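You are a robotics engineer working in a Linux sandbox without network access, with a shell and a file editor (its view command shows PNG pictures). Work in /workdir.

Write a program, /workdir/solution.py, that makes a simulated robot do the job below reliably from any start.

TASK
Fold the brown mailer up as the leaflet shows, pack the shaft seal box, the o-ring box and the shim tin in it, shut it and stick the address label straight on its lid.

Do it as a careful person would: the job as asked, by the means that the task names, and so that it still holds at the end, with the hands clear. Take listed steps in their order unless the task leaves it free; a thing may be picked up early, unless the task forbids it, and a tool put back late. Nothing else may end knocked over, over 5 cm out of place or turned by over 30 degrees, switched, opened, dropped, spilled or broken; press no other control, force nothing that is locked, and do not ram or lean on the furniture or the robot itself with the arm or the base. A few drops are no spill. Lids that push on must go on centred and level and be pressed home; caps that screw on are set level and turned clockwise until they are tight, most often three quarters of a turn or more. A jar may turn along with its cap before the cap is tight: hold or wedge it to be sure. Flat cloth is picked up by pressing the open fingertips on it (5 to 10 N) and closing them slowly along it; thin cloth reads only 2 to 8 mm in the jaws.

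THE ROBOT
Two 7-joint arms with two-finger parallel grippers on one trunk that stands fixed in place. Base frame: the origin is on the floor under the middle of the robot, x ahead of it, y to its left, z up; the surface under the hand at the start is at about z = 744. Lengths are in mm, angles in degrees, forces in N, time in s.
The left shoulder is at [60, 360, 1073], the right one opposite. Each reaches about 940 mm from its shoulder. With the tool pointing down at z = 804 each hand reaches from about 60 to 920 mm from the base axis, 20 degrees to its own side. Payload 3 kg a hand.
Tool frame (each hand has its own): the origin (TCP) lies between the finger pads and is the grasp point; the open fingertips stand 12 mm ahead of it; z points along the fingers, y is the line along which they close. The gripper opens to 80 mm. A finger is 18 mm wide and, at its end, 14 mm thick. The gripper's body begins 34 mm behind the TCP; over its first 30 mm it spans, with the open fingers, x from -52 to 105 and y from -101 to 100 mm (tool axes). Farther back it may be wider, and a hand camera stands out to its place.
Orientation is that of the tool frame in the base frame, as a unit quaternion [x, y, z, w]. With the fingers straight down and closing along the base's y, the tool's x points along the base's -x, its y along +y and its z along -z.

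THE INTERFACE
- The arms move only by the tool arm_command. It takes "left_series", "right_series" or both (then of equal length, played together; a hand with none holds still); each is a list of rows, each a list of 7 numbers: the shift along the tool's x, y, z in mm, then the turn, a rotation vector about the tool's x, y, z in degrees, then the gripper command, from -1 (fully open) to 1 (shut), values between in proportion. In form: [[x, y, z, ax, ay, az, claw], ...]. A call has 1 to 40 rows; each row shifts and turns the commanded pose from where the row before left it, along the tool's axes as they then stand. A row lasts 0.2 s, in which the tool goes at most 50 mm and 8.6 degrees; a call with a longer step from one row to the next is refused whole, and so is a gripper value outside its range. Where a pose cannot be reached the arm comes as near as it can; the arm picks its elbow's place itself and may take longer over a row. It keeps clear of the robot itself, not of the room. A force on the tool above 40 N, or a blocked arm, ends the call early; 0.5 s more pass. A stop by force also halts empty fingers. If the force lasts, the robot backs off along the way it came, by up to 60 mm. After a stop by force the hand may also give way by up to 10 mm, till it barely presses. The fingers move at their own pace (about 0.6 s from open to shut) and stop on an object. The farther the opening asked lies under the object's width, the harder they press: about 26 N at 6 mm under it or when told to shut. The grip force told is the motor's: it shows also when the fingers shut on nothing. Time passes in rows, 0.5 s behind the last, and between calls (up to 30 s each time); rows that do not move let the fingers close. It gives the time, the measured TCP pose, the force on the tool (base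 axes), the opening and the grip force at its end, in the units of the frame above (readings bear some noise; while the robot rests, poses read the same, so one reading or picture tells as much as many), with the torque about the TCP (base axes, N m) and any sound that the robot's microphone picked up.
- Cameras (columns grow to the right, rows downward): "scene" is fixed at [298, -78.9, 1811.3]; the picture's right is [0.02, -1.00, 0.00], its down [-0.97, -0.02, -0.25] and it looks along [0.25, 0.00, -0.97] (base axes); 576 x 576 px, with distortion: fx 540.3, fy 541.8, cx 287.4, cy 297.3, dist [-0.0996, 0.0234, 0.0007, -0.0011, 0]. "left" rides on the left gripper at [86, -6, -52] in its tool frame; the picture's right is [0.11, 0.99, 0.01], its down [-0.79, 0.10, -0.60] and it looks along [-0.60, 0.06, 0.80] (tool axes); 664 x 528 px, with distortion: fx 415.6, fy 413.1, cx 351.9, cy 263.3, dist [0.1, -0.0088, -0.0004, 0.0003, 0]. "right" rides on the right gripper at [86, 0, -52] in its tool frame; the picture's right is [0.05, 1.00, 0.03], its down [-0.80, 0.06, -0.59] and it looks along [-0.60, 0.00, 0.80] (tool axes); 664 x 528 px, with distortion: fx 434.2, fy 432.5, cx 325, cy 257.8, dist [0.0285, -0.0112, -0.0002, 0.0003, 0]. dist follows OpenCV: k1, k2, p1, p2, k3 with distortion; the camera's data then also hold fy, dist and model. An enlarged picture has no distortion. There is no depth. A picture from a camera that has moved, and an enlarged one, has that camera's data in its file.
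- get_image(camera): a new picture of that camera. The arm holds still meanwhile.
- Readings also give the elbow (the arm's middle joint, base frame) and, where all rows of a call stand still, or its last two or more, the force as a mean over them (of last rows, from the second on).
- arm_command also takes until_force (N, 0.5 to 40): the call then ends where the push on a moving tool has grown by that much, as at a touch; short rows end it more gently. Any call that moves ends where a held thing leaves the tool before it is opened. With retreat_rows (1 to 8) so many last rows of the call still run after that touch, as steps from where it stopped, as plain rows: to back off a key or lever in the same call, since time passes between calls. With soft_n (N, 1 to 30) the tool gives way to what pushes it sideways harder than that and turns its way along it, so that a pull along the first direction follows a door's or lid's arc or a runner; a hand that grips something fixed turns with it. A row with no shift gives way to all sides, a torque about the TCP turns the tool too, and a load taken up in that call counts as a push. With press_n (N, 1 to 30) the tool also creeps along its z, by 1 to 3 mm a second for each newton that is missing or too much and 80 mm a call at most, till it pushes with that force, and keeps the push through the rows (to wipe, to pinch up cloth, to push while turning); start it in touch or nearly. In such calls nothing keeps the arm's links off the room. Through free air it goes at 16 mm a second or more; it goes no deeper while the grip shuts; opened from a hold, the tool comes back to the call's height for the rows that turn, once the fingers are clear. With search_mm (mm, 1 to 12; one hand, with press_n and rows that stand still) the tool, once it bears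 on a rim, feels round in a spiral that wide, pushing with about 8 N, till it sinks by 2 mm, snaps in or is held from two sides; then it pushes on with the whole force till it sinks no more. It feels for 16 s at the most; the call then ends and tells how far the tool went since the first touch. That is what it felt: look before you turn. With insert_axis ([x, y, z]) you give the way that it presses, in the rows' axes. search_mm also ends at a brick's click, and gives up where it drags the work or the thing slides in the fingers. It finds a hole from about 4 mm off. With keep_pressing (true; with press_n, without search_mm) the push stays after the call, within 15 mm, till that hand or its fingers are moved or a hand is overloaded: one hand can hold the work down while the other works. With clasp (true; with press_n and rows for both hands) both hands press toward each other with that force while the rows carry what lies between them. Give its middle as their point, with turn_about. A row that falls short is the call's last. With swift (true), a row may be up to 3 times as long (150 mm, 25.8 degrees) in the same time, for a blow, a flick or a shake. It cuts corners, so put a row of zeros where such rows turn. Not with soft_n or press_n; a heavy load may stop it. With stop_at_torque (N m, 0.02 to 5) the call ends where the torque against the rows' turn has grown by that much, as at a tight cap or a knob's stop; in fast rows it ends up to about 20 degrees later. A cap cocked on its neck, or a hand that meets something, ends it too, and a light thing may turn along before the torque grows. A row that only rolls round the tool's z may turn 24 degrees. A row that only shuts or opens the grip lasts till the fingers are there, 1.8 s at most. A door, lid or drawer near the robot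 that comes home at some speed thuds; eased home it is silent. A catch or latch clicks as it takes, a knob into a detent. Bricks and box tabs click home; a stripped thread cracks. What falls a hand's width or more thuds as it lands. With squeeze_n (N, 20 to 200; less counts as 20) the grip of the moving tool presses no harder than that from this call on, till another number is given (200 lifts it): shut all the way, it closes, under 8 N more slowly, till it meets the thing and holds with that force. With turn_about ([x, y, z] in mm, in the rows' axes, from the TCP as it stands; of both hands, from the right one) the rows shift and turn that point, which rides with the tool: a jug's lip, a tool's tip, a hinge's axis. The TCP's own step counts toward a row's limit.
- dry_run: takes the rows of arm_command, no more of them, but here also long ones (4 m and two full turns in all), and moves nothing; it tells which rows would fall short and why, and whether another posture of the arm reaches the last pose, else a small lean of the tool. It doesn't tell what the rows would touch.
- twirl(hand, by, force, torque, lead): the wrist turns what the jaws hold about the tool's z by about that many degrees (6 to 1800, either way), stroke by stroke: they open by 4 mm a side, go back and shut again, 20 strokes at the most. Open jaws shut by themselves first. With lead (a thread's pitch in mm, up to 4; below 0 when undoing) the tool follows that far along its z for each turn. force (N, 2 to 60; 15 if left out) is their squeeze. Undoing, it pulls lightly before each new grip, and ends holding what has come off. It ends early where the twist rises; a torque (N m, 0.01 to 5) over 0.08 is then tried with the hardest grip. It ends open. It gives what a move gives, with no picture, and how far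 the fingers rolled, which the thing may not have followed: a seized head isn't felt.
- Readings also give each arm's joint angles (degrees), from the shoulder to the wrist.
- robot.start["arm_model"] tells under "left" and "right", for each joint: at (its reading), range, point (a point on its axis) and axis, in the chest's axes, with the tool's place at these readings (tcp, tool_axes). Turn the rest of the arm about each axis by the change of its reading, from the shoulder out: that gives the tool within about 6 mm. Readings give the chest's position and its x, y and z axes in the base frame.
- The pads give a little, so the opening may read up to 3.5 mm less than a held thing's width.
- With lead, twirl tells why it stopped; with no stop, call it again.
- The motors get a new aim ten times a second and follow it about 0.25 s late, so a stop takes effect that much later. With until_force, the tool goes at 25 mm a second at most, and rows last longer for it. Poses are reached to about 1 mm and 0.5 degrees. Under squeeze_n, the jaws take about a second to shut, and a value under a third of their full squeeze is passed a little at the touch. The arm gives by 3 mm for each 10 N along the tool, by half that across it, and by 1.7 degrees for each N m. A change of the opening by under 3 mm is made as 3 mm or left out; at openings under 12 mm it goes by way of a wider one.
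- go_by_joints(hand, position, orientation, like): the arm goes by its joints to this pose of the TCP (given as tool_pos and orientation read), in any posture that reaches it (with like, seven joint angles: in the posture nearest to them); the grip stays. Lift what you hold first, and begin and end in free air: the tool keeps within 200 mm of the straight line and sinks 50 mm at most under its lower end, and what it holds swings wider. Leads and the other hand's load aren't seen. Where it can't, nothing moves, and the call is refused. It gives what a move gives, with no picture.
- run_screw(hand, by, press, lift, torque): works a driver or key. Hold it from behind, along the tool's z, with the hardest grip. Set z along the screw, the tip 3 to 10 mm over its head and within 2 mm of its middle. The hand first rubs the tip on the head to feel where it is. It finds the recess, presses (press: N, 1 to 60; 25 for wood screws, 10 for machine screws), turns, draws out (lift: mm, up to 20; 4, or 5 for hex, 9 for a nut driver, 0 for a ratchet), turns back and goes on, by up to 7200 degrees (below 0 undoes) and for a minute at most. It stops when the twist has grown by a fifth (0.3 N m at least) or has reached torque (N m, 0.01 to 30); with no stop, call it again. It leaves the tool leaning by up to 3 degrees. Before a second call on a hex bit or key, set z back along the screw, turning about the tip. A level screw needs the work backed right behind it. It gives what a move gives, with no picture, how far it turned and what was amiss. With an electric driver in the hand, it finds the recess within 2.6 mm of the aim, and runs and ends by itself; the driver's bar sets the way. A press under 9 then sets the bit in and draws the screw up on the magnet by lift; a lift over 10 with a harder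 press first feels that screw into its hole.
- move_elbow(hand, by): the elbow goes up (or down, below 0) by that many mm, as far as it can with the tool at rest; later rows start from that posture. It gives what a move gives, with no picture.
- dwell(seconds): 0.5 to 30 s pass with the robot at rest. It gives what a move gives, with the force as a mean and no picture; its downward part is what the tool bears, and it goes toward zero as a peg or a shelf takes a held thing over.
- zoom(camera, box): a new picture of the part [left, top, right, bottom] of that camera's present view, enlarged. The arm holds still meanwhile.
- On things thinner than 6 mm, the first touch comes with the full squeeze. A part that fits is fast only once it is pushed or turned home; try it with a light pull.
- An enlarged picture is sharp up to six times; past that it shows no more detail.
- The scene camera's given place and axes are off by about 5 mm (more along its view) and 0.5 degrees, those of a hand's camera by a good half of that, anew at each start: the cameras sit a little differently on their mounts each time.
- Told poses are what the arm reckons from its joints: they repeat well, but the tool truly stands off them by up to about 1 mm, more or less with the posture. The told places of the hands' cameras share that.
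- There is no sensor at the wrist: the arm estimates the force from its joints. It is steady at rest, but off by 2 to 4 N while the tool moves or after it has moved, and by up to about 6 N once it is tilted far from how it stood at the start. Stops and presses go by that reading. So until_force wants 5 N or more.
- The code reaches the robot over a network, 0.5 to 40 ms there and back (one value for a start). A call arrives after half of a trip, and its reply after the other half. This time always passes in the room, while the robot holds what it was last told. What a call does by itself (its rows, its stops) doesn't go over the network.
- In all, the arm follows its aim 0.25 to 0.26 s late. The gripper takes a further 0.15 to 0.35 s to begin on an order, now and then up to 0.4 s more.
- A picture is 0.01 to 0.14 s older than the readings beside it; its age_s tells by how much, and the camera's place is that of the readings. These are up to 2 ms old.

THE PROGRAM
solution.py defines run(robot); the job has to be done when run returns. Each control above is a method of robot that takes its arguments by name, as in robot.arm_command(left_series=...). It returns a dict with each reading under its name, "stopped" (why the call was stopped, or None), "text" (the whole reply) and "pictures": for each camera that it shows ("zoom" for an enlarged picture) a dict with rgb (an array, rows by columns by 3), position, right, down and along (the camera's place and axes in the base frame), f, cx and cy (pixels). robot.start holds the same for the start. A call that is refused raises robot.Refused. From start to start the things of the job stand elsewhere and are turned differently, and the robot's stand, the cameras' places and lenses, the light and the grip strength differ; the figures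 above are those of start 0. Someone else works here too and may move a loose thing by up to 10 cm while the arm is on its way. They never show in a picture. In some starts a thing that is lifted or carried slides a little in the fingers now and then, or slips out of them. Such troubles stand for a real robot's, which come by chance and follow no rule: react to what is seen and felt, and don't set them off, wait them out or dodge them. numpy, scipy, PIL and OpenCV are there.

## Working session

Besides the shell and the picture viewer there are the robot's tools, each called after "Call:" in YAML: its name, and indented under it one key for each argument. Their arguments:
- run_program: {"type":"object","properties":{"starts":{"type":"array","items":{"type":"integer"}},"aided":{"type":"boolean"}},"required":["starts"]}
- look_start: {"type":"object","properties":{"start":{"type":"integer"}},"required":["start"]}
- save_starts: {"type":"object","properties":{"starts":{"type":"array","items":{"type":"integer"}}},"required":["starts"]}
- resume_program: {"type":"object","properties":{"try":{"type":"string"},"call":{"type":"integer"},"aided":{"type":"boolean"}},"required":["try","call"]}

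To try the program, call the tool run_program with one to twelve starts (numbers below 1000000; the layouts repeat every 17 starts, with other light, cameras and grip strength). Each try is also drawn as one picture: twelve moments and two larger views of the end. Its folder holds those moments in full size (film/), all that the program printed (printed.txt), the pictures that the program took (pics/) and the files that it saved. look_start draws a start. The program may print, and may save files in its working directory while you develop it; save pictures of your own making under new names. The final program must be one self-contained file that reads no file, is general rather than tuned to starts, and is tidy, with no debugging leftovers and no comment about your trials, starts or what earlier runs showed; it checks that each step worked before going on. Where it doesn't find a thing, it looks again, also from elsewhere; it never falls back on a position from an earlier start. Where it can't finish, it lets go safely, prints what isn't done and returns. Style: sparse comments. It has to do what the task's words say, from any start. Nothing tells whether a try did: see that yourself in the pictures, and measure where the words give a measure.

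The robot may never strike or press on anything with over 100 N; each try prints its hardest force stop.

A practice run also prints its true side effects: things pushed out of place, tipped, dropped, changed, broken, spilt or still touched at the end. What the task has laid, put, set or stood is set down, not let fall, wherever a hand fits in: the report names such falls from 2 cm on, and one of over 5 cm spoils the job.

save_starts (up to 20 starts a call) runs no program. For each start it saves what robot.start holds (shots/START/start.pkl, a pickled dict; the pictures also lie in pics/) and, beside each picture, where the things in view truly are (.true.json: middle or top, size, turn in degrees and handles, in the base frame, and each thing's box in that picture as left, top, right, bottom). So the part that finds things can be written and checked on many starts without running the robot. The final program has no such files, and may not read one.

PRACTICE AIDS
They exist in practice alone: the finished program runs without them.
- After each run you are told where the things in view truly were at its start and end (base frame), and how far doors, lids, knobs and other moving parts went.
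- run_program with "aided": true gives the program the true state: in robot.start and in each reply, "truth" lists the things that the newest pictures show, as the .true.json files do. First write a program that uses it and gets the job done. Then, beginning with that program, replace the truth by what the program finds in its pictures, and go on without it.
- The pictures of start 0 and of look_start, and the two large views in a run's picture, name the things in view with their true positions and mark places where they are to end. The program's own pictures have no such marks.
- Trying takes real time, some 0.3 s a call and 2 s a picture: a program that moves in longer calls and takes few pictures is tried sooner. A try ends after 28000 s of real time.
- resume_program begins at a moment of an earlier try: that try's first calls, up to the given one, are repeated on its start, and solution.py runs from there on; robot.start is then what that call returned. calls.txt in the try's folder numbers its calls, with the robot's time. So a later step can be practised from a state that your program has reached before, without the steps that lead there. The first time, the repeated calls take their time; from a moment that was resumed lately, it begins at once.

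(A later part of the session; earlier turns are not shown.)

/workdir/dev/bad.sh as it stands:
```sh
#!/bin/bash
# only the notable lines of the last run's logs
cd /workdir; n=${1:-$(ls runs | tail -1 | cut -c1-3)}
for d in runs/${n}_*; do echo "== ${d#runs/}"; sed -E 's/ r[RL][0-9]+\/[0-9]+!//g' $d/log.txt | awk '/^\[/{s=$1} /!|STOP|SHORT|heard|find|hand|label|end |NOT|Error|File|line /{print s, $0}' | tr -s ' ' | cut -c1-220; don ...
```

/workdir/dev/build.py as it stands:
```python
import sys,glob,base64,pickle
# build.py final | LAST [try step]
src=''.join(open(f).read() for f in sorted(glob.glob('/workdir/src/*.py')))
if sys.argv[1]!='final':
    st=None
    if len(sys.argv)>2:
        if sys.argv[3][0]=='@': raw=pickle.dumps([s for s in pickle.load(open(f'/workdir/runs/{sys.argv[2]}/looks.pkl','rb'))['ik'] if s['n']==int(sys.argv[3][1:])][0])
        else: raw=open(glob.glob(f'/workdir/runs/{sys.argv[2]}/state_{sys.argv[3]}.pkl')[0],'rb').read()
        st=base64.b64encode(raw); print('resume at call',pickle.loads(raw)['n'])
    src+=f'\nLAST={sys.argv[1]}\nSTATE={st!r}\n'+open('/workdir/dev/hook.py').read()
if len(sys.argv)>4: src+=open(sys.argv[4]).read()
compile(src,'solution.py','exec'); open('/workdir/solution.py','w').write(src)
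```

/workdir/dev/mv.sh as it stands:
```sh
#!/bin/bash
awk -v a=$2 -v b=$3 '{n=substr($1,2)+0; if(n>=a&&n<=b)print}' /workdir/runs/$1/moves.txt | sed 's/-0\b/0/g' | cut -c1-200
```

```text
truly, at the end (base frame, mm): brown mailer middle [525.0, 40.0, 751.0], turned -105.0 degrees; address label middle [519.0, 22.0, 814.0], turned -105.0 degrees; brown mailer left wall top middle [548.0, 127.0, 815.0], turned to 82.0 degrees (shut 90.0, open 0.0); brown mailer right wall top middle [501.0, -47.0, 815.0], turned to 79.2 degrees (shut 90.0, open 0.0); brown mailer left front ear middle [516.0, 136.0, 782.0], turned to 89.5 degrees (shut 90.0, open 0.0); brown mailer left outer wall middle [549.0, 131.0, 783.0], turned to 89.6 degrees (shut 90.0, open 0.0); brown mailer left lid wing middle [547.0, 120.0, 788.0], turned to 89.1 degrees (shut 90.0, open 0.0); brown mailer left inner wall middle [547.0, 124.0, 784.0], turned to 97.3 degrees (shut 90.0, open 0.0); brown mailer right outer wall middle [500.0, -50.0, 783.0], turned to 89.7 degrees (shut 90.0, open 0.0); label feeder middle [718.0, -278.0, 787.0], turned -94.0 degrees; brown mailer right lid wing middle [504.0, -38.0, 788.0], turned to 92.0 degrees (shut 90.0, open 0.0); brown mailer right inner wall middle [502.0, -43.0, 784.0], turned to 100.0 degrees (shut 90.0, open 0.0); brown mailer lid middle [525.0, 40.0, 812.0], turned to 91.2 degrees (shut 90.0, open 0.0); brown mailer front wall middle [467.0, 56.0, 782.0], turned to 89.3 degrees (shut 90.0, open 0.0); brown mailer tuck flap middle [470.0, 55.0, 781.0], turned to 88.4 degrees (shut 90.0, open 0.0); brown mailer back wall middle [581.0, 25.0, 783.0], turned to 91.1 degrees (shut 90.0, open 0.0)
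truly, parts that move: brown mailer right back ear turns from 90 (shut) to 0 (open) degrees: 0 at the start, -36.6 to 148 on the way, 89.5 at the end; brown mailer right lid wing turns from 90 (shut) to 0 (open) degrees: 0 at the start, 0 to 156.5 on the way, 92 at the end; brown mailer right wall top turns from 90 (shut) to 0 (open) degrees: 0 at the start, 0 to 91.2 on the way, 79.2 at the end; brown mailer right outer wall turns from 90 (shut) to 0 (open) degrees: -0 at the start, -0 to 90.4 on the way, 89.7 at the end; brown mailer left inner wall turns from 90 (shut) to 0 (open) degrees: 0 at the start, 0 to 110.1 on the way, 97.3 at the end; brown mailer right inner wall turns from 90 (shut) to 0 (open) degrees: 0 at the start, 0 to 109.8 on the way, 100 at the end; brown mailer left wall top turns from 90 (shut) to 0 (open) degrees: 0 at the start, -0.2 to 98.6 on the way, 82 at the end; brown mailer back wall turns from 90 (shut) to 0 (open) degrees: -0 at the start, -0 to 150.3 on the way, 91.1 at the end

start 177: the program ran to its end; ended at 968 s after 634 calls; force stops 0; side effects: none; picture: runs/102_start177/film.png
truly, at the start (base frame, mm): brown mailer middle [514.0, 74.0, 741.0], turned -38.0 degrees; shaft seal box middle [425.0, 507.0, 748.0], turned 66.0 degrees; brown mailer inside top [516.0, 77.0, 743.0], turned -38.0 degrees; o-ring box middle [595.0, 405.0, 749.0], turned 22.0 degrees; shim tin middle [422.0, 332.0, 749.0], turned -151.0 degrees; address label middle [715.0, -159.0, 815.0], turned -78.0 degrees; brown mailer front wall middle [458.0, 3.0, 741.0], turned to 0.0 degrees (shut 90.0, open 0.0); brown mailer right front ear middle [550.0, -68.0, 741.0], turned to -0.0 degrees (shut 90.0, open 0.0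); brown mailer right outer wall middle [612.0, -3.0, 741.0], turned to -0.0 degrees (shut 90.0, open 0.0); brown mailer right wall top middle [640.0, -24.0, 741.0], turned to 0.0 degrees (shut 90.0, open 0.0); brown mailer left front ear middle [367.0, 76.0, 741.0], turned to -0.0 degrees (shut 90.0, open 0.0); brown mailer right inner wall middle [667.0, -46.0, 741.0], turned to 0.0 degrees (shut 90.0, open 0.0); brown mailer left outer wall middle [416.0, 152.0, 741.0], turned to -0.0 degrees (shut 90.0, open 0.0); brown mailer back wall middle [570.0, 146.0, 741.0], turned to -0.0 degrees (shut 90.0, open 0.0); brown mailer right back ear middle [660.0, 73.0, 741.0], turned to 0.0 degrees (shut 90.0, open 0.0); brown mailer left wall top middle [388.0, 173.0, 741.0], turned to 0.0 degrees (shut 90.0, open 0.0)
truly, at the end (base frame, mm): brown mailer middle [497.0, 127.0, 741.0], turned -121.0 degrees; address label middle [486.0, 112.0, 804.0], turned -121.0 degrees; brown mailer left wall top middle [544.0, 204.0, 805.0], turned to 80.4 degrees (shut 90.0, open 0.0); brown mailer left front ear middle [515.0, 222.0, 772.0], turned to 89.5 degrees (shut 90.0, open 0.0); brown mailer right wall top middle [451.0, 50.0, 805.0], turned to 80.9 degrees (shut 90.0, open 0.0); brown mailer left lid wing middle [540.0, 197.0, 779.0], turned to 89.2 degrees (shut 90.0, open 0.0); brown mailer left outer wall middle [545.0, 207.0, 773.0], turned to 89.6 degrees (shut 90.0, open 0.0); brown mailer left inner wall middle [542.0, 201.0, 775.0], turned to 98.8 degrees (shut 90.0, open 0.0); brown mailer right outer wall middle [449.0, 47.0, 773.0], turned to 89.6 degrees (shut 90.0, open 0.0); brown mailer right lid wing middle [455.0, 56.0, 779.0], turned to 89.1 degrees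 (shut 90.0, open 0.0); brown mailer lid middle [497.0, 127.0, 802.0], turned to 91.1 degrees (shut 90.0, open 0.0); brown mailer right inner wall middle [452.0, 53.0, 774.0], turned to 98.4 degrees (shut 90.0, open 0.0); brown mailer front wall middle [446.0, 158.0, 773.0], turned to 89.2 degrees (shut 90.0, open 0.0); brown mailer tuck flap middle [449.0, 156.0, 772.0], turned to 88.5 degrees (shut 90.0, open 0.0); label feeder middle [754.0, -151.0, 777.0], turned -78.0 degrees; brown mailer back wall middle [547.0, 97.0, 773.0], turned to 91.2 degrees (shut 90.0, open 0.0)
truly, parts that move: brown mailer front wall turns from 90 (shut) to 0 (open) degrees: 0 at the start, 0 to 128.2 on the way, 89.2 at the end; brown mailer right front ear turns from 90 (shut) to 0 (open) degrees: -0 at the start, -0 to 153.6 on the way, 89.5 at the end; brown mailer right outer wall turns from 90 (shut) to 0 (open) degrees: -0 at the start, -3.6 to 90.4 on the way, 89.6 at the end; brown mailer right wall top turns from 90 (shut) to 0 (open) degrees: 0 at the start, 0 to 97.4 on the way, 80.9 at the end; brown mailer left front ear turns from 90 (shut) to 0 (open) degrees: -0 at the start, -0 to 154 on the way, 89.5 at the end; brown mailer right inner wall turns from 90 (shut) to 0 (open) degrees: 0 at the start, 0 to 110 on the way, 98.4 at the end; brown mailer left outer wall turns from 90 (shut) to 0 (open) degrees: -0 at the start, -0 to 90.4 on the way, 89.6 at the end; brown mailer back wall turns from 90 (shut) to 0 (open) degrees: -0 at the start, -0 to 148.4 on the way, 91.2 at the end

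start 178: the program ran to its end; ended at 955 s after 635 calls; force stops 0; side effects: none; picture: runs/102_start178/film.png
truly, at the start (base frame, mm): brown mailer middle [427.0, 191.0, 745.0], turned -91.0 degrees; shaft seal box middle [556.0, 434.0, 752.0], turned 62.0 degrees; brown mailer inside top [431.0, 191.0, 746.0], turned -91.0 degrees; o-ring box middle [361.0, 470.0, 751.0], turned 55.0 degrees; shim tin middle [445.0, 505.0, 752.0], turned -96.0 degrees; address label middle [456.0, -200.0, 818.0], turned -78.0 degrees; brown mailer left inner wall middle [429.0, 385.0, 745.0], turned to 0.0 degrees (shut 90.0, open 0.0); brown mailer left wall top middle [428.0, 350.0, 745.0], turned to 0.0 degrees (shut 90.0, open 0.0); brown mailer left front ear middle [339.0, 308.0, 745.0], turned to -0.0 degrees (shut 90.0, open 0.0); brown mailer left outer wall middle [428.0, 316.0, 745.0], turned to -0.0 degrees (shut 90.0, open 0.0); brown mailer right back ear middle [515.0, 73.0, 745.0], turned to 0.0 degrees (shut 90.0, open 0.0); brown mailer right lid wing middle [606.0, 83.0, 745.0], turned to 0.0 degrees (shut 90.0, open 0.0); brown mailer right wall top middle [425.0, 31.0, 745.0], turned to 0.0 degrees (shut 90.0, open 0.0); brown mailer right inner wall middle [425.0, -4.0, 745.0], turned to 0.0 degrees (shut 90.0, open 0.0); brown mailer right outer wall middle [425.0, 66.0, 745.0], turned to -0.0 degrees (shut 90.0, open 0.0); brown mailer left back ear middle [517.0, 306.0, 745.0], turned to 0.0 degrees (shut 90.0, open 0.0)
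truly, at the end (base frame, mm): brown mailer middle [527.0, 38.0, 745.0], turned -106.0 degrees; address label middle [521.0, 18.0, 807.0], turned -106.0 degrees; label feeder middle [496.0, -192.0, 781.0], turned -78.0 degrees; brown mailer left wall top middle [552.0, 124.0, 808.0], turned to 80.8 degrees (shut 90.0, open 0.0); brown mailer right wall top middle [503.0, -49.0, 808.0], turned to 79.2 degrees (shut 90.0, open 0.0); brown mailer left outer wall middle [553.0, 128.0, 776.0], turned to 89.6 degrees (shut 90.0, open 0.0); brown mailer left lid wing middle [550.0, 116.0, 782.0], turned to 89.6 degrees (shut 90.0, open 0.0); brown mailer left inner wall middle [551.0, 121.0, 778.0], turned to 98.5 degrees (shut 90.0, open 0.0); brown mailer right outer wall middle [502.0, -52.0, 776.0], turned to 89.7 degrees (shut 90.0, open 0.0); brown mailer right lid wing middle [506.0, -40.0, 782.0], turned to 93.1 degrees (shut 90.0, open 0.0); brown mailer right inner wall middle [504.0, -46.0, 778.0], turned to 100.1 degrees (shut 90.0, open 0.0); brown mailer lid middle [528.0, 37.0, 805.0], turned to 91.3 degrees (shut 90.0, open 0.0); brown mailer front wall middle [470.0, 54.0, 776.0], turned to 89.4 degrees (shut 90.0, open 0.0); brown mailer tuck flap middle [473.0, 53.0, 775.0], turned to 88.3 degrees (shut 90.0, open 0.0); brown mailer back wall middle [584.0, 22.0, 776.0], turned to 91.0 degrees (shut 90.0, open 0.0); mailer leaflet middle [873.0, 226.0, 876.0], turned -84.0 degrees
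truly, parts that move: brown mailer left inner wall turns from 90 (shut) to 0 (open) degrees: 0 at the start, 0 to 109.7 on the way, 98.5 at the end; brown mailer left wall top turns from 90 (shut) to 0 (open) degrees: 0 at the start, -0.2 to 98.5 on the way, 80.8 at the end; brown mailer left front ear turns from 90 (shut) to 0 (open) degrees: -0 at the start, -0 to 153.9 on the way, 89.5 at the end; brown mailer left outer wall turns from 90 (shut) to 0 (open) degrees: -0 at the start, -0 to 90.4 on the way, 89.6 at the end; brown mailer right back ear turns from 90 (shut) to 0 (open) degrees: 0 at the start, -29.1 to 149.4 on the way, 89.5 at the end; brown mailer right lid wing turns from 90 (shut) to 0 (open) degrees: 0 at the start, 0 to 158.3 on the way, 93.1 at the end; brown mailer right wall top turns from 90 (shut) to 0 (open) degrees: 0 at the start, 0 to 91.5 on the way, 79.2 at the end; brown mailer right inner wall turns from 90 (shut) to 0 (open) degrees: 0 at the start, 0 to 110 on the way, 100.1 at the end

start 185: the program ran to its end; ended at 896 s after 618 calls; force stops 0; side effects: none; picture: runs/102_start185/film.png
truly, at the start (base frame, mm): brown mailer middle [474.0, 74.0, 745.0], turned -68.0 degrees; shaft seal box middle [616.0, 368.0, 752.0], turned 80.0 degrees; brown mailer inside top [478.0, 76.0, 746.0], turned -68.0 degrees; o-ring box middle [500.0, 524.0, 752.0], turned 4.0 degrees; shim tin middle [378.0, 438.0, 752.0], turned 157.0 degrees; address label middle [635.0, -177.0, 819.0], turned -94.0 degrees; brown mailer right back ear middle [601.0, 1.0, 745.0], turned to 0.0 degrees (shut 90.0, open 0.0); label feeder middle [676.0, -180.0, 781.0], turned -94.0 degrees; brown mailer right lid wing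 middle [681.0, 46.0, 745.0], turned to 0.0 degrees (shut 90.0, open 0.0); brown mailer right wall top middle [535.0, -73.0, 745.0], turned to 0.0 degrees (shut 90.0, open 0.0); brown mailer right inner wall middle [548.0, -105.0, 745.0], turned to 0.0 degrees (shut 90.0, open 0.0); brown mailer right outer wall middle [522.0, -41.0, 745.0], turned to -0.0 degrees (shut 90.0, open 0.0); brown mailer back wall middle [558.0, 109.0, 745.0], turned to -0.0 degrees (shut 90.0, open 0.0); brown mailer lid middle [640.0, 143.0, 745.0], turned to -0.0 degrees (shut 90.0, open 0.0); brown mailer right front ear middle [436.0, -67.0, 745.0], turned to -0.0 degrees (shut 90.0, open 0.0); brown mailer tuck flap middle [719.0, 176.0, 745.0], turned to -0.0 degrees (shut 90.0, open 0.0)
truly, at the end (base frame, mm): brown mailer middle [494.0, 219.0, 745.0], turned -122.0 degrees; address label middle [481.0, 203.0, 807.0], turned -122.0 degrees; brown mailer left wall top middle [541.0, 296.0, 808.0], turned to 86.5 degrees (shut 90.0, open 0.0); brown mailer left front ear middle [513.0, 313.0, 775.0], turned to 89.5 degrees (shut 90.0, open 0.0); brown mailer right wall top middle [446.0, 143.0, 809.0], turned to 80.4 degrees (shut 90.0, open 0.0); brown mailer left lid wing middle [538.0, 289.0, 782.0], turned to 89.3 degrees (shut 90.0, open 0.0); brown mailer left outer wall middle [543.0, 299.0, 777.0], turned to 89.6 degrees (shut 90.0, open 0.0); brown mailer left inner wall middle [539.0, 293.0, 777.0], turned to 92.9 degrees (shut 90.0, open 0.0); label feeder middle [676.0, -180.0, 781.0], turned -94.0 degrees; brown mailer right outer wall middle [444.0, 140.0, 777.0], turned to 89.6 degrees (shut 90.0, open 0.0); brown mailer right lid wing middle [451.0, 150.0, 782.0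], turned to 90.8 degrees (shut 90.0, open 0.0); brown mailer lid middle [494.0, 219.0, 806.0], turned to 91.2 degrees (shut 90.0, open 0.0); brown mailer right inner wall middle [448.0, 146.0, 778.0], turned to 98.9 degrees (shut 90.0, open 0.0); brown mailer front wall middle [443.0, 251.0, 776.0], turned to 89.3 degrees (shut 90.0, open 0.0); brown mailer tuck flap middle [446.0, 249.0, 775.0], turned to 88.4 degrees (shut 90.0, open 0.0); brown mailer right front ear middle [418.0, 160.0, 775.0], turned to 89.5 degrees (shut 90.0, open 0.0)
truly, parts that move: brown mailer right back ear turns from 90 (shut) to 0 (open) degrees: 0 at the start, -38.1 to 148.4 on the way, 89.5 at the end; brown mailer right lid wing turns from 90 (shut) to 0 (open) degrees: 0 at the start, 0 to 153.9 on the way, 90.8 at the end; brown mailer right wall top turns from 90 (shut) to 0 (open) degrees: 0 at the start, -0.2 to 98.8 on the way, 80.4 at the end; brown mailer right inner wall turns from 90 (shut) to 0 (open) degrees: 0 at the start, 0 to 109.2 on the way, 98.9 at the end; brown mailer right outer wall turns from 90 (shut) to 0 (open) degrees: -0 at the start, -0.8 to 90.4 on the way, 89.6 at the end; brown mailer back wall turns from 90 (shut) to 0 (open) degrees: -0 at the start, -0 to 150.7 on the way, 91.1 at the end; brown mailer lid turns from 90 (shut) to 0 (open) degrees: -0 at the start, -115.6 to 91.5 on the way, 91.2 at the end; brown mailer right front ear turns from 90 (shut) to 0 (open) degrees: -0 at the start, -0 to 149.9 on the way, 89.5 at the end

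start 190: the program ran to its end; ended at 1136 s after 745 calls; force stops 0; side effects: none; picture: runs/102_start190/film.png
truly, at the start (base frame, mm): brown mailer middle [557.0, -10.0, 749.0], turned 43.0 degrees; shaft seal box middle [357.0, 301.0, 757.0], turned 126.0 degrees; brown mailer inside top [555.0, -7.0, 751.0], turned 43.0 degrees; o-ring box middle [561.0, 282.0, 756.0], turned 18.0 degrees; shim tin middle [673.0, 238.0, 756.0], turned 45.0 degrees; address label middle [513.0, -346.0, 823.0], turned -117.0 degrees; brown mailer left front ear middle [533.0, -155.0, 749.0], turned to -0.0 degrees (shut 90.0, open 0.0); brown mailer left outer wall middle [466.0, -95.0, 749.0], turned to -0.0 degrees (shut 90.0, open 0.0); brown mailer left wall top middle [440.0, -119.0, 749.0], turned to 0.0 degrees (shut 90.0, open 0.0); brown mailer left inner wall middle [415.0, -142.0, 749.0], turned to 0.0 degrees (shut 90.0, open 0.0); brown mailer front wall middle [619.0, -77.0, 749.0], turned to 0.0 degrees (shut 90.0, open 0.0); brown mailer left back ear middle [412.0, -24.0, 749.0], turned to 0.0 degrees (shut 90.0, open 0.0); brown mailer right lid wing middle [513.0, 194.0, 749.0], turned to 0.0 degrees (shut 90.0, open 0.0); label feeder middle [549.0, -364.0, 785.0], turned -117.0 degrees; brown mailer tuck flap middle [378.0, 184.0, 749.0], turned to -0.0 degrees (shut 90.0, open 0.0); brown mailer back wall middle [496.0, 56.0, 749.0], turned to -0.0 degrees (shut 90.0, open 0.0)
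truly, at the end (base frame, mm): brown mailer middle [496.0, -48.0, 749.0], turned -107.0 degrees; address label middle [490.0, -66.0, 812.0], turned -107.0 degrees; label feeder middle [549.0, -364.0, 785.0], turned -117.0 degrees; brown mailer left wall top middle [522.0, 38.0, 813.0], turned to 88.0 degrees (shut 90.0, open 0.0); brown mailer right wall top middle [470.0, -135.0, 813.0], turned to 80.9 degrees (shut 90.0, open 0.0); brown mailer left outer wall middle [523.0, 41.0, 781.0], turned to 89.6 degrees (shut 90.0, open 0.0); brown mailer left lid wing middle [520.0, 30.0, 787.0], turned to 89.1 degrees (shut 90.0, open 0.0); brown mailer left inner wall middle [521.0, 34.0, 782.0], turned to 91.3 degrees (shut 90.0, open 0.0); brown mailer right outer wall middle [469.0, -138.0, 781.0], turned to 89.6 degrees (shut 90.0, open 0.0); brown mailer right lid wing middle [473.0, -128.0, 787.0], turned to 89.1 degrees (shut 90.0, open 0.0); brown mailer right inner wall middle [471.0, -131.0, 782.0], turned to 98.3 degrees (shut 90.0, open 0.0); brown mailer lid middle [496.0, -49.0, 810.0], turned to 91.3 degrees (shut 90.0, open 0.0); brown mailer front wall middle [439.0, -31.0, 781.0], turned to 89.4 degrees (shut 90.0, open 0.0); brown mailer tuck flap middle [442.0, -32.0, 780.0], turned to 88.3 degrees (shut 90.0, open 0.0); brown mailer back wall middle [552.0, -65.0, 781.0], turned to 91.0 degrees (shut 90.0, open 0.0)
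truly, parts that move: brown mailer left front ear turns from 90 (shut) to 0 (open) degrees: -0 at the start, -0 to 152.7 on the way, 89.5 at the end; brown mailer left outer wall turns from 90 (shut) to 0 (open) degrees: -0 at the start, -0 to 90.4 on the way, 89.6 at the end; brown mailer left wall top turns from 90 (shut) to 0 (open) degrees: 0 at the start, -0.2 to 98.8 on the way, 88 at the end; brown mailer left inner wall turns from 90 (shut) to 0 (open) degrees: 0 at the start, 0 to 103.2 on the way, 91.3 at the end; brown mailer front wall turns from 90 (shut) to 0 (open) degrees: 0 at the start, 0 to 127.7 on the way, 89.4 at the end; brown mailer left back ear turns from 90 (shut) to 0 (open) degrees: 0 at the start, -28.9 to 154.7 on the way, 89.5 at the end; brown mailer right lid wing turns from 90 (shut) to 0 (open) degrees: 0 at the start, 0 to 147.5 on the way, 89.1 at the end; brown mailer tuck flap turns from 90 (shut) to 0 (open) degrees: -0 at the start, -1.6 to 133.2 on the way, 88.3 at the end

start 193: the program ran to its end; ended at 971 s after 650 calls; force stops 0; side effects: none; picture: runs/102_start193/film.png
truly, at the start (base frame, mm): brown mailer middle [525.0, -54.0, 751.0], turned -77.0 degrees; shaft seal box middle [713.0, 213.0, 759.0], turned -62.0 degrees; brown mailer inside top [529.0, -53.0, 753.0], turned -77.0 degrees; o-ring box middle [592.0, 296.0, 758.0], turned 131.0 degrees; shim tin middle [374.0, 261.0, 758.0], turned -72.0 degrees; address label middle [678.0, -276.0, 825.0], turned -94.0 degrees; label feeder middle [718.0, -279.0, 787.0], turned -94.0 degrees; brown mailer left inner wall middle [481.0, 135.0, 751.0], turned to 0.0 degrees (shut 90.0, open 0.0); brown mailer right inner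 wall middle [570.0, -243.0, 751.0], turned to 0.0 degrees (shut 90.0, open 0.0); brown mailer right wall top middle [562.0, -209.0, 751.0], turned to 0.0 degrees (shut 90.0, open 0.0); brown mailer right outer wall middle [554.0, -175.0, 751.0], turned to -0.0 degrees (shut 90.0, open 0.0); brown mailer left wall top middle [489.0, 102.0, 751.0], turned to 0.0 degrees (shut 90.0, open 0.0); brown mailer right back ear middle [639.0, -147.0, 751.0], turned to 0.0 degrees (shut 90.0, open 0.0); brown mailer right front ear middle [465.0, -187.0, 751.0], turned to -0.0 degrees (shut 90.0, open 0.0); brown mailer left back ear middle [586.0, 80.0, 751.0], turned to 0.0 degrees (shut 90.0, open 0.0); brown mailer left outer wall middle [497.0, 68.0, 751.0], turned to -0.0 degrees (shut 90.0, open 0.0)
truly, at the end (base frame, mm): brown mailer middle [528.0, 38.0, 751.0], turned -106.0 degrees; address label middle [522.0, 20.0, 813.0], turned -106.0 degrees; brown mailer left wall top middle [553.0, 125.0, 815.0], turned to 81.1 degrees (shut 90.0, open 0.0); brown mailer right wall top middle [504.0, -49.0, 815.0], turned to 80.5 degrees (shut 90.0, open 0.0); brown mailer left outer wall middle [554.0, 128.0, 783.0], turned to 89.6 degrees (shut 90.0, open 0.0); brown mailer left lid wing middle [551.0, 117.0, 788.0], turned to 89.1 degrees (shut 90.0, open 0.0); brown mailer left inner wall middle [552.0, 121.0, 784.0], turned to 98.2 degrees (shut 90.0, open 0.0); label feeder middle [718.0, -279.0, 787.0], turned -94.0 degrees; brown mailer right outer wall middle [503.0, -52.0, 783.0], turned to 89.6 degrees (shut 90.0, open 0.0); brown mailer right lid wing middle [507.0, -41.0, 788.0], turned to 90.6 degrees (shut 90.0, open 0.0); brown mailer right inner wall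 middle [505.0, -45.0, 784.0], turned to 98.7 degrees (shut 90.0, open 0.0); brown mailer right front ear middle [472.0, -40.0, 782.0], turned to 89.5 degrees (shut 90.0, open 0.0); brown mailer lid middle [529.0, 38.0, 812.0], turned to 91.3 degrees (shut 90.0, open 0.0); brown mailer front wall middle [471.0, 54.0, 782.0], turned to 89.4 degrees (shut 90.0, open 0.0); brown mailer tuck flap middle [474.0, 53.0, 781.0], turned to 88.3 degrees (shut 90.0, open 0.0); brown mailer back wall middle [585.0, 22.0, 783.0], turned to 91.0 degrees (shut 90.0, open 0.0)
truly, parts that move: brown mailer left inner wall turns from 90 (shut) to 0 (open) degrees: 0 at the start, 0 to 110.1 on the way, 98.2 at the end; brown mailer right inner wall turns from 90 (shut) to 0 (open) degrees: 0 at the start, 0 to 109.5 on the way, 98.7 at the end; brown mailer right wall top turns from 90 (shut) to 0 (open) degrees: 0 at the start, 0 to 98.2 on the way, 80.5 at the end; brown mailer right outer wall turns from 90 (shut) to 0 (open) degrees: -0 at the start, -0.1 to 90.4 on the way, 89.6 at the end; brown mailer left wall top turns from 90 (shut) to 0 (open) degrees: 0 at the start, -0.2 to 98.9 on the way, 81.1 at the end; brown mailer right back ear turns from 90 (shut) to 0 (open) degrees: 0 at the start, -34.5 to 151.7 on the way, 89.5 at the end; brown mailer right front ear turns from 90 (shut) to 0 (open) degrees: -0 at the start, -0 to 150.8 on the way, 89.5 at the end; brown mailer left back ear turns from 90 (shut) to 0 (open) degrees: 0 at the start, -34.5 to 154.9 on the way, 89.5 at the end

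start 195: the program ran to its end; ended at 953 s after 639 calls; force stops 0; side effects: none; picture: runs/102_start195/film.png
truly, at the start (base frame, mm): brown mailer middle [427.0, 191.0, 745.0], turned -91.0 degrees; shaft seal box middle [556.0, 434.0, 752.0], turned 62.0 degrees; brown mailer inside top [431.0, 191.0, 746.0], turned -91.0 degrees; o-ring box middle [361.0, 470.0, 751.0], turned 55.0 degrees; shim tin middle [445.0, 505.0, 752.0], turned -96.0 degrees; address label middle [456.0, -200.0, 818.0], turned -78.0 degrees; brown mailer right back ear middle [515.0, 73.0, 745.0], turned to 0.0 degrees (shut 90.0, open 0.0); brown mailer right inner wall middle [425.0, -4.0, 745.0], turned to 0.0 degrees (shut 90.0, open 0.0); brown mailer right wall top middle [425.0, 31.0, 745.0], turned to 0.0 degrees (shut 90.0, open 0.0); brown mailer right outer wall middle [425.0, 66.0, 745.0], turned to -0.0 degrees (shut 90.0, open 0.0); brown mailer right lid wing middle [606.0, 83.0, 745.0], turned to 0.0 degrees (shut 90.0, open 0.0); label feeder middle [496.0, -192.0, 781.0], turned -78.0 degrees; brown mailer back wall middle [517.0, 190.0, 745.0], turned to -0.0 degrees (shut 90.0, open 0.0); brown mailer left inner wall middle [429.0, 385.0, 745.0], turned to 0.0 degrees (shut 90.0, open 0.0); brown mailer right front ear middle [336.0, 75.0, 745.0], turned to -0.0 degrees (shut 90.0, open 0.0); brown mailer lid middle [606.0, 189.0, 745.0], turned to -0.0 degrees (shut 90.0, open 0.0)
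truly, at the end (base frame, mm): brown mailer middle [523.0, 43.0, 745.0], turned -106.0 degrees; address label middle [516.0, 24.0, 807.0], turned -106.0 degrees; label feeder middle [496.0, -191.0, 781.0], turned -79.0 degrees; brown mailer left wall top middle [548.0, 130.0, 808.0], turned to 84.3 degrees (shut 90.0, open 0.0); brown mailer right wall top middle [498.0, -43.0, 808.0], turned to 77.9 degrees (shut 90.0, open 0.0); brown mailer left outer wall middle [548.0, 133.0, 776.0], turned to 89.6 degrees (shut 90.0, open 0.0); brown mailer left lid wing middle [546.0, 122.0, 782.0], turned to 89.1 degrees (shut 90.0, open 0.0); brown mailer left inner wall middle [547.0, 126.0, 777.0], turned to 95.0 degrees (shut 90.0, open 0.0); brown mailer right outer wall middle [497.0, -47.0, 776.0], turned to 89.7 degrees (shut 90.0, open 0.0); brown mailer right lid wing middle [501.0, -35.0, 782.0], turned to 91.1 degrees (shut 90.0, open 0.0); brown mailer right inner wall middle [499.0, -40.0, 778.0], turned to 101.3 degrees (shut 90.0, open 0.0); brown mailer lid middle [523.0, 43.0, 805.0], turned to 91.3 degrees (shut 90.0, open 0.0); brown mailer front wall middle [466.0, 60.0, 776.0], turned to 89.4 degrees (shut 90.0, open 0.0); brown mailer tuck flap middle [469.0, 59.0, 775.0], turned to 88.3 degrees (shut 90.0, open 0.0); brown mailer back wall middle [579.0, 27.0, 776.0], turned to 91.0 degrees (shut 90.0, open 0.0); mailer leaflet middle [873.0, 226.0, 876.0], turned -84.0 degrees
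truly, parts that move: brown mailer right back ear turns from 90 (shut) to 0 (open) degrees: 0 at the start, -33.6 to 145.9 on the way, 89.5 at the end; brown mailer right inner wall turns from 90 (shut) to 0 (open) degrees: 0 at the start, 0 to 110.5 on the way, 101.3 at the end; brown mailer right wall top turns from 90 (shut) to 0 (open) degrees: 0 at the start, 0 to 80.1 on the way, 77.9 at the end; brown mailer right outer wall turns from 90 (shut) to 0 (open) degrees: -0 at the start, -0.2 to 90.4 on the way, 89.7 at the end; brown mailer right lid wing turns from 90 (shut) to 0 (open) degrees: 0 at the start, 0 to 155.1 on the way, 91.1 at the end; brown mailer back wall turns from 90 (shut) to 0 (open) degrees: -0 at the start, -0 to 149.6 on the way, 91 at the end; brown mailer left inner wall turns from 90 (shut) to 0 (open) degrees: 0 at the start, 0 to 109.9 on the way, 95 at the end; brown mailer right front ear turns from 90 (shut) to 0 (open) degrees: -0 at the start, -0 to 153.7 on the way, 89.5 at the end
```

```bash
cd /workdir; dev/bad.sh 102 | grep -v -E "in hand|label \[|end #" | cut -c1-200
```

```text
== 102_start168
[0] #49 find o-ring box 1.0 err (-2,2,0,0) size (-4,-4,-0)
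[0] #49 find shaft seal box 0.75 err (-0,3,1,-5) size (-1,-1,1)
[12] #581 look 0.85 T84/88!
== 102_start171
[9] #510 look 0.97 wL91/87!
== 102_start172
[0] #48 find shaft seal box 1.0 err (2,-0,-0,0) size (-3,-1,0)
[11] #557 STOP row 7 (right hand): the held thing left the tool
== 102_start173
== 102_start175
[0] #53 find o-ring box 1.0 err (0,0,0,0) size (-3,-3,-1)
[1] #102 STOP row 10 (right hand): 62 N 
[2] #181 STOP row 12 (left hand): 40 N 
[4] #336 look 0.90,0.90 F86/90! B89/90 L-12/-13 T4 feL76/84! beL85
[4] #348 look 0.95 F86/90! feL76/86! sL47
[8] #477 STOP row 8 (left hand): the held thing left the tool
[8] #486 find o-ring box 0 
[8] #489 !! the o-ring box is not in the mailer
[8] #501 find o-ring box 0.6710526315789473 err (-0,2,0,-3) size (-3,-5,-1)
== 102_start176
[3] #169 !! the o-ring box is not gripped take clear_for make_room
[3] #277 STOP row 7 (right hand): 40 N 
== 102_start177
[0] #46 find shaft seal box 1.0 err (-1,-1,1,1) size (-3,-2,1)
== 102_start178
[11] #548 STOP row 7 (right hand): the held thing left the tool
== 102_start185
[0] #47 find o-ring box 1.0 err (-0,0,0,1) size (-3,-3,-0)
[4] #336 STOP row 9 (left hand): the held thing left the tool
== 102_start190
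[2] #229 !! the shim tin is not gripped take clear_for make_room
== 102_start193
[9] #499 look 0.97 moved(-0,3,-0) wL91/87!
[10] #520 look 0.97 wL92/87!
== 102_start195
```

```bash
cd /workdir; dev/mv.sh 102_start175 98 105; echo; dev/mv.sh 102_start175 178 183; echo; dev/mv.sh 102_start175 472 486; echo; dev/mv.sh 102_start176 274 279; echo; grep -h -E "STOP.* N" runs/09[0-9]_*/log.txt runs/10*/log.txt | sed -E 's/.*: //' | sort -n | uniq -c | tr '\n' ';'
```

```text
#101  L(-160,83,9) f(3,-2,2) g0 j38 R(160,-81,8) f(-2,0,0) g0 j18 M(1,-1,0)/0 t0 
#102  L(-160,83,-1) f(3,0,2) g0 j38 R(160,-82,-1) f(-1,0,0) g0 j19 M(1,-1,0)/0 t0 
#103  L(-160,83,-2) f(0,0,13) g0 j38 R(160,-82,-1) f(6,1,18) g0 j19 M(1,-1,0)/0 t0 
#104  L(-160,82,0) f(2,-1,0) g0 j38 R(159,-81,0) f(0,0,-1) g0 j19 M(1,-1,0)/0 t0 
#105  L(-97,-31,0) f(1,0,2) g0 j41 R(245,12,0) f(-2,-1,0) g0 j15 M(72,-8,0)/33 t0 

#178  L(-44,-9,124) f(0,-1,2) g80 j31 r(35,240,68) f(0,1,0) g80 j17 M(-1,-2,7)/0 t7 
#179  L(-46,-9,28) f(2,-1,2) g80 j21 r(35,240,68) f(-2,1,-2) g80 j17 M(-1,-2,7)/0 t7 
#180  L(-45,-8,3) f(-1,1,21) g80 j18 r(35,240,68) f(-1,1,-3) g80 j17 M(0,-2,0)/0 t0 B9 L7 sL0
#181  l(-44,-9,4) f(0,-3,6) g80 j19 R(35,117,175) f(-1,0,-3) g80 j23 M(0,-6,1)/-1 t1 B53 L9
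#182  L(-44,-9,3) f(-2,-3,24) g80 j18 R(54,-12,180) f(1,1,4) g80 j19 M(-1,-5,0)/-1 t0 B93
#183  l(-44,-9,3) f(-3,-3,24) g80 j18 R(85,184,209) f(-1,0,-2) g80 j31 M(-1,-5,0)/-1 t0 B43 L1

#472  L(-399,180,86) f(1,0,0) g62 j42 r(285,-15,309) f(-2,-2,0) g80 j28 M(0,-1,0)/0 t0 
#473  L(-399,180,25) f(3,0,2) g62 j38 r(285,-16,309) f(-3,-2,-1) g80 j28 M(0,-1,0)/0 t0 
#474  L(-399,180,5) f(3,0,1) g62 j36 r(285,-15,309) f(-3,-2,-1) g80 j28 M(0,-1,0)/0 t0 
#475  L(-399,180,6) f(2,0,-1) g45 j36 r(284,-15,309) f(-3,-2,-1) g80 j28 M(0,-1,0)/0 t0 
#476  L(-399,180,36) f(0,-1,-1) g45 j38 r(284,-15,309) f(-2,-2,-1) g80 j28 M(0,-1,0)/0 t0 
#477  L(-276,60,108) f(-1,0,0) g36 j37 r(284,-15,309) f(-3,-2,0) g80 j28 M(0,-1,0)/0 t0 
#478  L(-259,44,111) f(1,1,-1) g0 j34 R(284,-16,310) f(-1,-1,-1) g80 j28 M(0,-1,0)/0 t0 
#479  L(-225,11,110) f(0,1,1) g0 j29 R(285,-17,311) f(-1,-2,-1) g80 j28 M(0,-1,0)/0 t0 
#480 move_elbow L(-226,12,110) f(1,-1,-2) g0 j42 r(284,-17,311) f(-1,0,-1) g80 j28 M(0,-1,0)/0 t0 
#481  L(-150,-60,110) f(-1,-1,0) g0 j16 R(285,-17,311) f(-1,-1,-1) g80 j28 M(0,-1,0)/0 t0 
#482  L(-124,-51,108) f(1,-1,0) g0 j20 R(285,-17,311) f(0,-1,-2) g80 j28 M(0,-1,0)/0 t0 
#483  L(30,6,95) f(2,-1,1) g0 j35 R(285,-17,311) f(-1,-1,-1) g80 j28 M(0,-1,0)/0 t0 
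#484  L(31,6,95) f(2,0,1) g8 j35 r(284,-17,311) f(-1,-1,-1) g80 j28 M(0,-1,0)/0 t0 
#485  L(0,19,166) f(1,1,-2) g80 j41 r(284,-17,311) f(-1,0,-2) g80 j28 M(0,-1,0)/0 t0 

#274  l(-53,-60,35) f(6,1,8) g3 j24 R(99,-21,23) f(-3,0,0) g46 j45 M(3,-1,0)/-1 t0 iR76
#275  l(-53,-60,35) f(7,1,7) g3 j24 R(92,-21,23) f(-3,1,0) g29 j46 M(3,-1,0)/-1 t0 rR86 iR79
#276  l(-53,-60,35) f(7,1,7) g3 j24 R(91,-21,24) f(-1,0,4) g12 j46 M(2,-1,0)/0 t0 rR70 iR106
#277  l(-53,-60,35) f(2,1,0) g3 j24 R(92,-20,21) f(-1,0,3) g11 j45 M(2,-1,0)/0 t0 iR109
#278  L(-55,-61,35) f(4,2,2) g3 j24 R(90,-19,21) f(5,-3,18) g11 j45 M(0,-1,0)/0 t0 
#279  l(-55,-61,35) f(3,1,2) g3 j24 R(89,-20,23) f(-1,-1,1) g17 j45 M(-1,-1,0)/0 t0 iR103

     12 40 N ;      1 41 N ;      2 42 N ;      1 43 N ;      2 44 N ;      3 45 N ;      1 46 N ;      1 47 N ;      2 48 N ;      2 49 N ;      2 50 N ;      1 55 N ;      2 62 N ;      1 63 N ;      1 88 N ;      1 115 N ;
```

```bash
cd /workdir; grep -E "STOP.* (4[4-9]|[5-9][0-9]) N" runs/09[0-9]_*/log.txt runs/10*/log.txt | while read l; do r=$(echo $l | cut -d/ -f2); n=$(echo $l | sed -E 's/.*#([0-9]+) .*/\1/'); echo "$r ${l#*#}"; dev/mv.sh $r $((n-1)) $n | cut -c1-110; done
```

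```text
090_start127 341 STOP row 7 (left hand): 44 N
#340  L(-91,-18,25) f(5,-3,8) g15 j32 r(54,-59,35) f(-7,1,3) g3 j22 M(-3,0,0)/1 t0 rL75 iL96
#341  L(-93,-18,22) f(-2,-2,2) g10 j32 r(54,-60,35) f(1,-1,-1) g3 j22 M(-2,-1,0)/1 t0 rL69 iL109
090_start129 114 STOP row 1 (right hand): 62 N
#113  l(-279,-41,311) f(0,2,-2) g80 j35 R(61,-69,35) f(0,-1,2) g70 j42 M(0,-1,-1)/0 t0 
#114  l(-278,-41,311) f(0,2,-3) g80 j35 R(60,-69,36) f(0,1,1) g3 j42 M(-1,0,0)/0 t1 
092_start126 601 STOP row 2 (left hand): 88 N
#600  L(-122,-61,108) f(-1,1,0) g80 j21 r(26,46,152) f(-1,-1,-1) g31 j35 M(2,1,-1)/1 t0 T70
#601  L(-101,-42,63) f(0,0,2) g80 j21 r(25,44,152) f(-2,-1,-2) g31 j35 M(17,17,-1)/2 t0 T85
092_start126 602 STOP row 21 (left hand): 45 N
#601  L(-101,-42,63) f(0,0,2) g80 j21 r(25,44,152) f(-2,-1,-2) g31 j35 M(17,17,-1)/2 t0 T85
#602  L(-94,-37,60) f(0,1,3) g80 j19 R(26,45,150) f(0,-1,0) g31 j35 M(24,28,-1)/2 t0 T82
092_start126 604 STOP row 8 (left hand): 49 N
#603  L(-92,-36,60) f(0,1,4) g80 j20 R(26,46,150) f(0,-1,0) g31 j35 M(26,30,-1)/3 t0 
#604  L(-91,-34,59) f(0,0,1) g80 j19 R(25,45,151) f(-1,0,0) g31 j35 M(27,32,-1)/3 t0 L43 T78
092_start126 626 STOP row 3 (left hand): 50 N
#625  L(-152,-86,142) f(-1,0,-1) g80 j26 r(25,45,151) f(0,0,0) g30 j37 M(-1,-2,-1)/0 t0 
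#626  L(-106,-45,64) f(0,1,1) g80 j23 r(24,43,151) f(-1,-2,1) g30 j37 M(7,11,-1)/1 t0 T86
092_start126 627 STOP row 22 (left hand): 48 N
#626  L(-106,-45,64) f(0,1,1) g80 j23 r(24,43,151) f(-1,-2,1) g30 j37 M(7,11,-1)/1 t0 T86
#627  L(-92,-36,60) f(0,1,1) g80 j22 R(26,46,150) f(1,0,0) g30 j37 M(17,28,-1)/1 t0 L45 T83
092_start126 628 STOP row 8 (left hand): 47 N
#627  L(-92,-36,60) f(0,1,1) g80 j22 R(26,46,150) f(1,0,0) g30 j37 M(17,28,-1)/1 t0 L45 T83
#628  L(-92,-34,60) f(0,2,1) g80 j21 R(26,45,151) f(-1,0,-1) g30 j37 M(19,29,-1)/1 t0 
092_start126 629 STOP row 8 (left hand): 50 N
#628  L(-92,-34,60) f(0,2,1) g80 j21 R(26,45,151) f(-1,0,-1) g30 j37 M(19,29,-1)/1 t0 
#629  L(-91,-34,60) f(-1,0,2) g80 j21 R(25,44,151) f(0,-1,0) g30 j37 M(21,31,-1)/1 t0 
092_start126 651 STOP row 2 (left hand): 63 N
#650  L(-132,-67,108) f(0,0,0) g80 j20 r(24,43,151) f(-1,-1,-1) g30 j38 M(-1,-2,-1)/0 t0 
#651  L(-99,-38,64) f(0,2,2) g80 j22 r(24,44,151) f(0,-1,0) g30 j38 M(10,18,-1)/3 t0 T89
092_start126 652 STOP row 25 (left hand): 48 N
#651  L(-99,-38,64) f(0,2,2) g80 j22 r(24,44,151) f(0,-1,0) g30 j38 M(10,18,-1)/3 t0 T89
#652  L(-93,-35,61) f(0,1,1) g80 j20 R(26,45,151) f(0,0,-2) g30 j38 M(20,30,-1)/4 t0 L42 T78
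092_start126 653 STOP row 8 (left hand): 45 N
#652  L(-93,-35,61) f(0,1,1) g80 j20 R(26,45,151) f(0,0,-2) g30 j38 M(20,30,-1)/4 t0 L42 T78
#653  L(-92,-34,61) f(-1,0,4) g80 j19 R(26,45,150) f(-1,-1,-1) g30 j38 M(22,30,-1)/4 t0 
095_start140 265 STOP row 20 (left hand): 45 N
#264  l(334,-91,311) f(-1,0,-1) g80 j31 R(-277,-121,311) f(0,0,-1) g80 j31 M(-1,0,-1)/180 t0 
#265  L(137,-55,16) f(-1,-1,2) g70 j45 r(-277,-121,311) f(-1,-1,-2) g80 j31 M(40,63,5)/139 t5 B60 beL-10
095_start140 266 STOP row 12 (left hand): 46 N
#265  L(137,-55,16) f(-1,-1,2) g70 j45 r(-277,-121,311) f(-1,-1,-2) g80 j31 M(40,63,5)/139 t5 B60 beL-10
#266  L(134,-55,13) f(2,-2,5) g69 j45 R(-278,-121,311) f(-1,-1,-1) g80 j31 M(63,69,9)/127 t9 B62
095_start140 267 STOP row 10 (left hand): 44 N
#266  L(134,-55,13) f(2,-2,5) g69 j45 R(-278,-121,311) f(-1,-1,-1) g80 j31 M(63,69,9)/127 t9 B62
#267  L(133,-55,12) f(0,0,3) g70 j46 R(-276,-122,311) f(0,-1,0) g80 j31 M(68,69,7)/125 t7 B60 beL-8
095_start152 106 STOP row 4 (right hand): 49 N
#105  l(-6,26,4) f(-4,3,24) g80 j25 R(55,-37,57) f(2,-3,2) g80 j45 M(0,1,0)/1 t0 F72
#106  l(-6,27,5) f(-2,2,6) g80 j25 R(54,-37,53) f(3,1,0) g80 j38 M(-2,6,0)/3 t1 F63
101_start156 127 STOP row 9 (left hand): 55 N
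#126  L(-165,84,8) f(-1,-2,0) g0 j17 R(160,-81,9) f(-1,0,2) g0 j26 M(0,0,0)/1 t0 
#127  L(-166,84,-1) f(0,-2,2) g0 j19 R(160,-81,-1) f(0,1,0) g0 j25 M(0,0,0)/1 t0 
102_start175 102 STOP row 10 (right hand): 62 N
#101  L(-160,83,9) f(3,-2,2) g0 j38 R(160,-81,8) f(-2,0,0) g0 j18 M(1,-1,0)/0 t0 
#102  L(-160,83,-1) f(3,0,2) g0 j38 R(160,-82,-1) f(-1,0,0) g0 j19 M(1,-1,0)/0 t0 
```

```bash
cd /workdir; dev/ed <<'EOF'
@@@
mm=1.5, rest=2)
===
mm=0.8, rest=2)
EOF
grep -n "mm=0.8" src/*; python3 dev/build.py final; awk 'length>120' solution.py; wc solution.py; grep -n -E "truth|open\(|pickle|print\(" solution.py; grep -n "#" solution.py | grep -v -- "-----"; python3 -c "import solution"
```

```text
src/b_arms.py:232:        self.move({h: [up(T, -5)] for h, T in tools.items()}, mm=0.8, rest=2)
 2011 11943 96228 solution.py
517:def without_print(image):
523:    return without_print(np.minimum(red + blue - 2 * green, 2 * (red - green)) / 0.55 - 0.1)
528:    return without_print(np.minimum(green - red, 2 * (green - blue)) / 0.5 - 0.1)
1385:    def footprint(self, frames):
1393:        outline = self.footprint(places)
1429:            room = clearance(self.footprint(frames), self.arms.fixtures.values())
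1542:        outline = self.footprint(route).reshape(-1, 4) + [0, 0, 0, margin - 15]
1833:        print(f"While packing, {mishap}")
1996:            print(f"Trying to {name}: {trouble}")
2009:        print("Not done:", "; ".join(name for name, *_ in steps))
254:        self.least = np.maximum(self.low, [-180, 0, -180, 42, -180, 0, -165])  # shoulder, elbow and wrist flip over
255:        self.most = self.high - [0, 0, 0, 12, 0, 0, 0]  # the forearm nears the shoulder before the elbow's stop
395:                # A stop slackens both hands: creep back to where they were, then go on.
479:        # An elbow that is stretched on the way keeps the hand high.
751:# A script lists the moves of two hands in the mailer's frame, with the worker on the right and the
752:# holder on the left. For the other side it is mirrored.
1163:        self.doubtful = {}  # the ranges of folds that may be far from where they were last seen
1182:    # Looking
1350:    # Getting about
1437:    # Handling the parts
1657:    felt = {h: min(rise, 1.5) if rise > -2.5 else 1 for h, rise in felt.items()}  # a tip may be past the table's edge
1681:        route = bench.route(goal @ pose(4 * unit(-step(goal, bench.M)[0] * [1, 1, 0])))  # the cage has some play
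```

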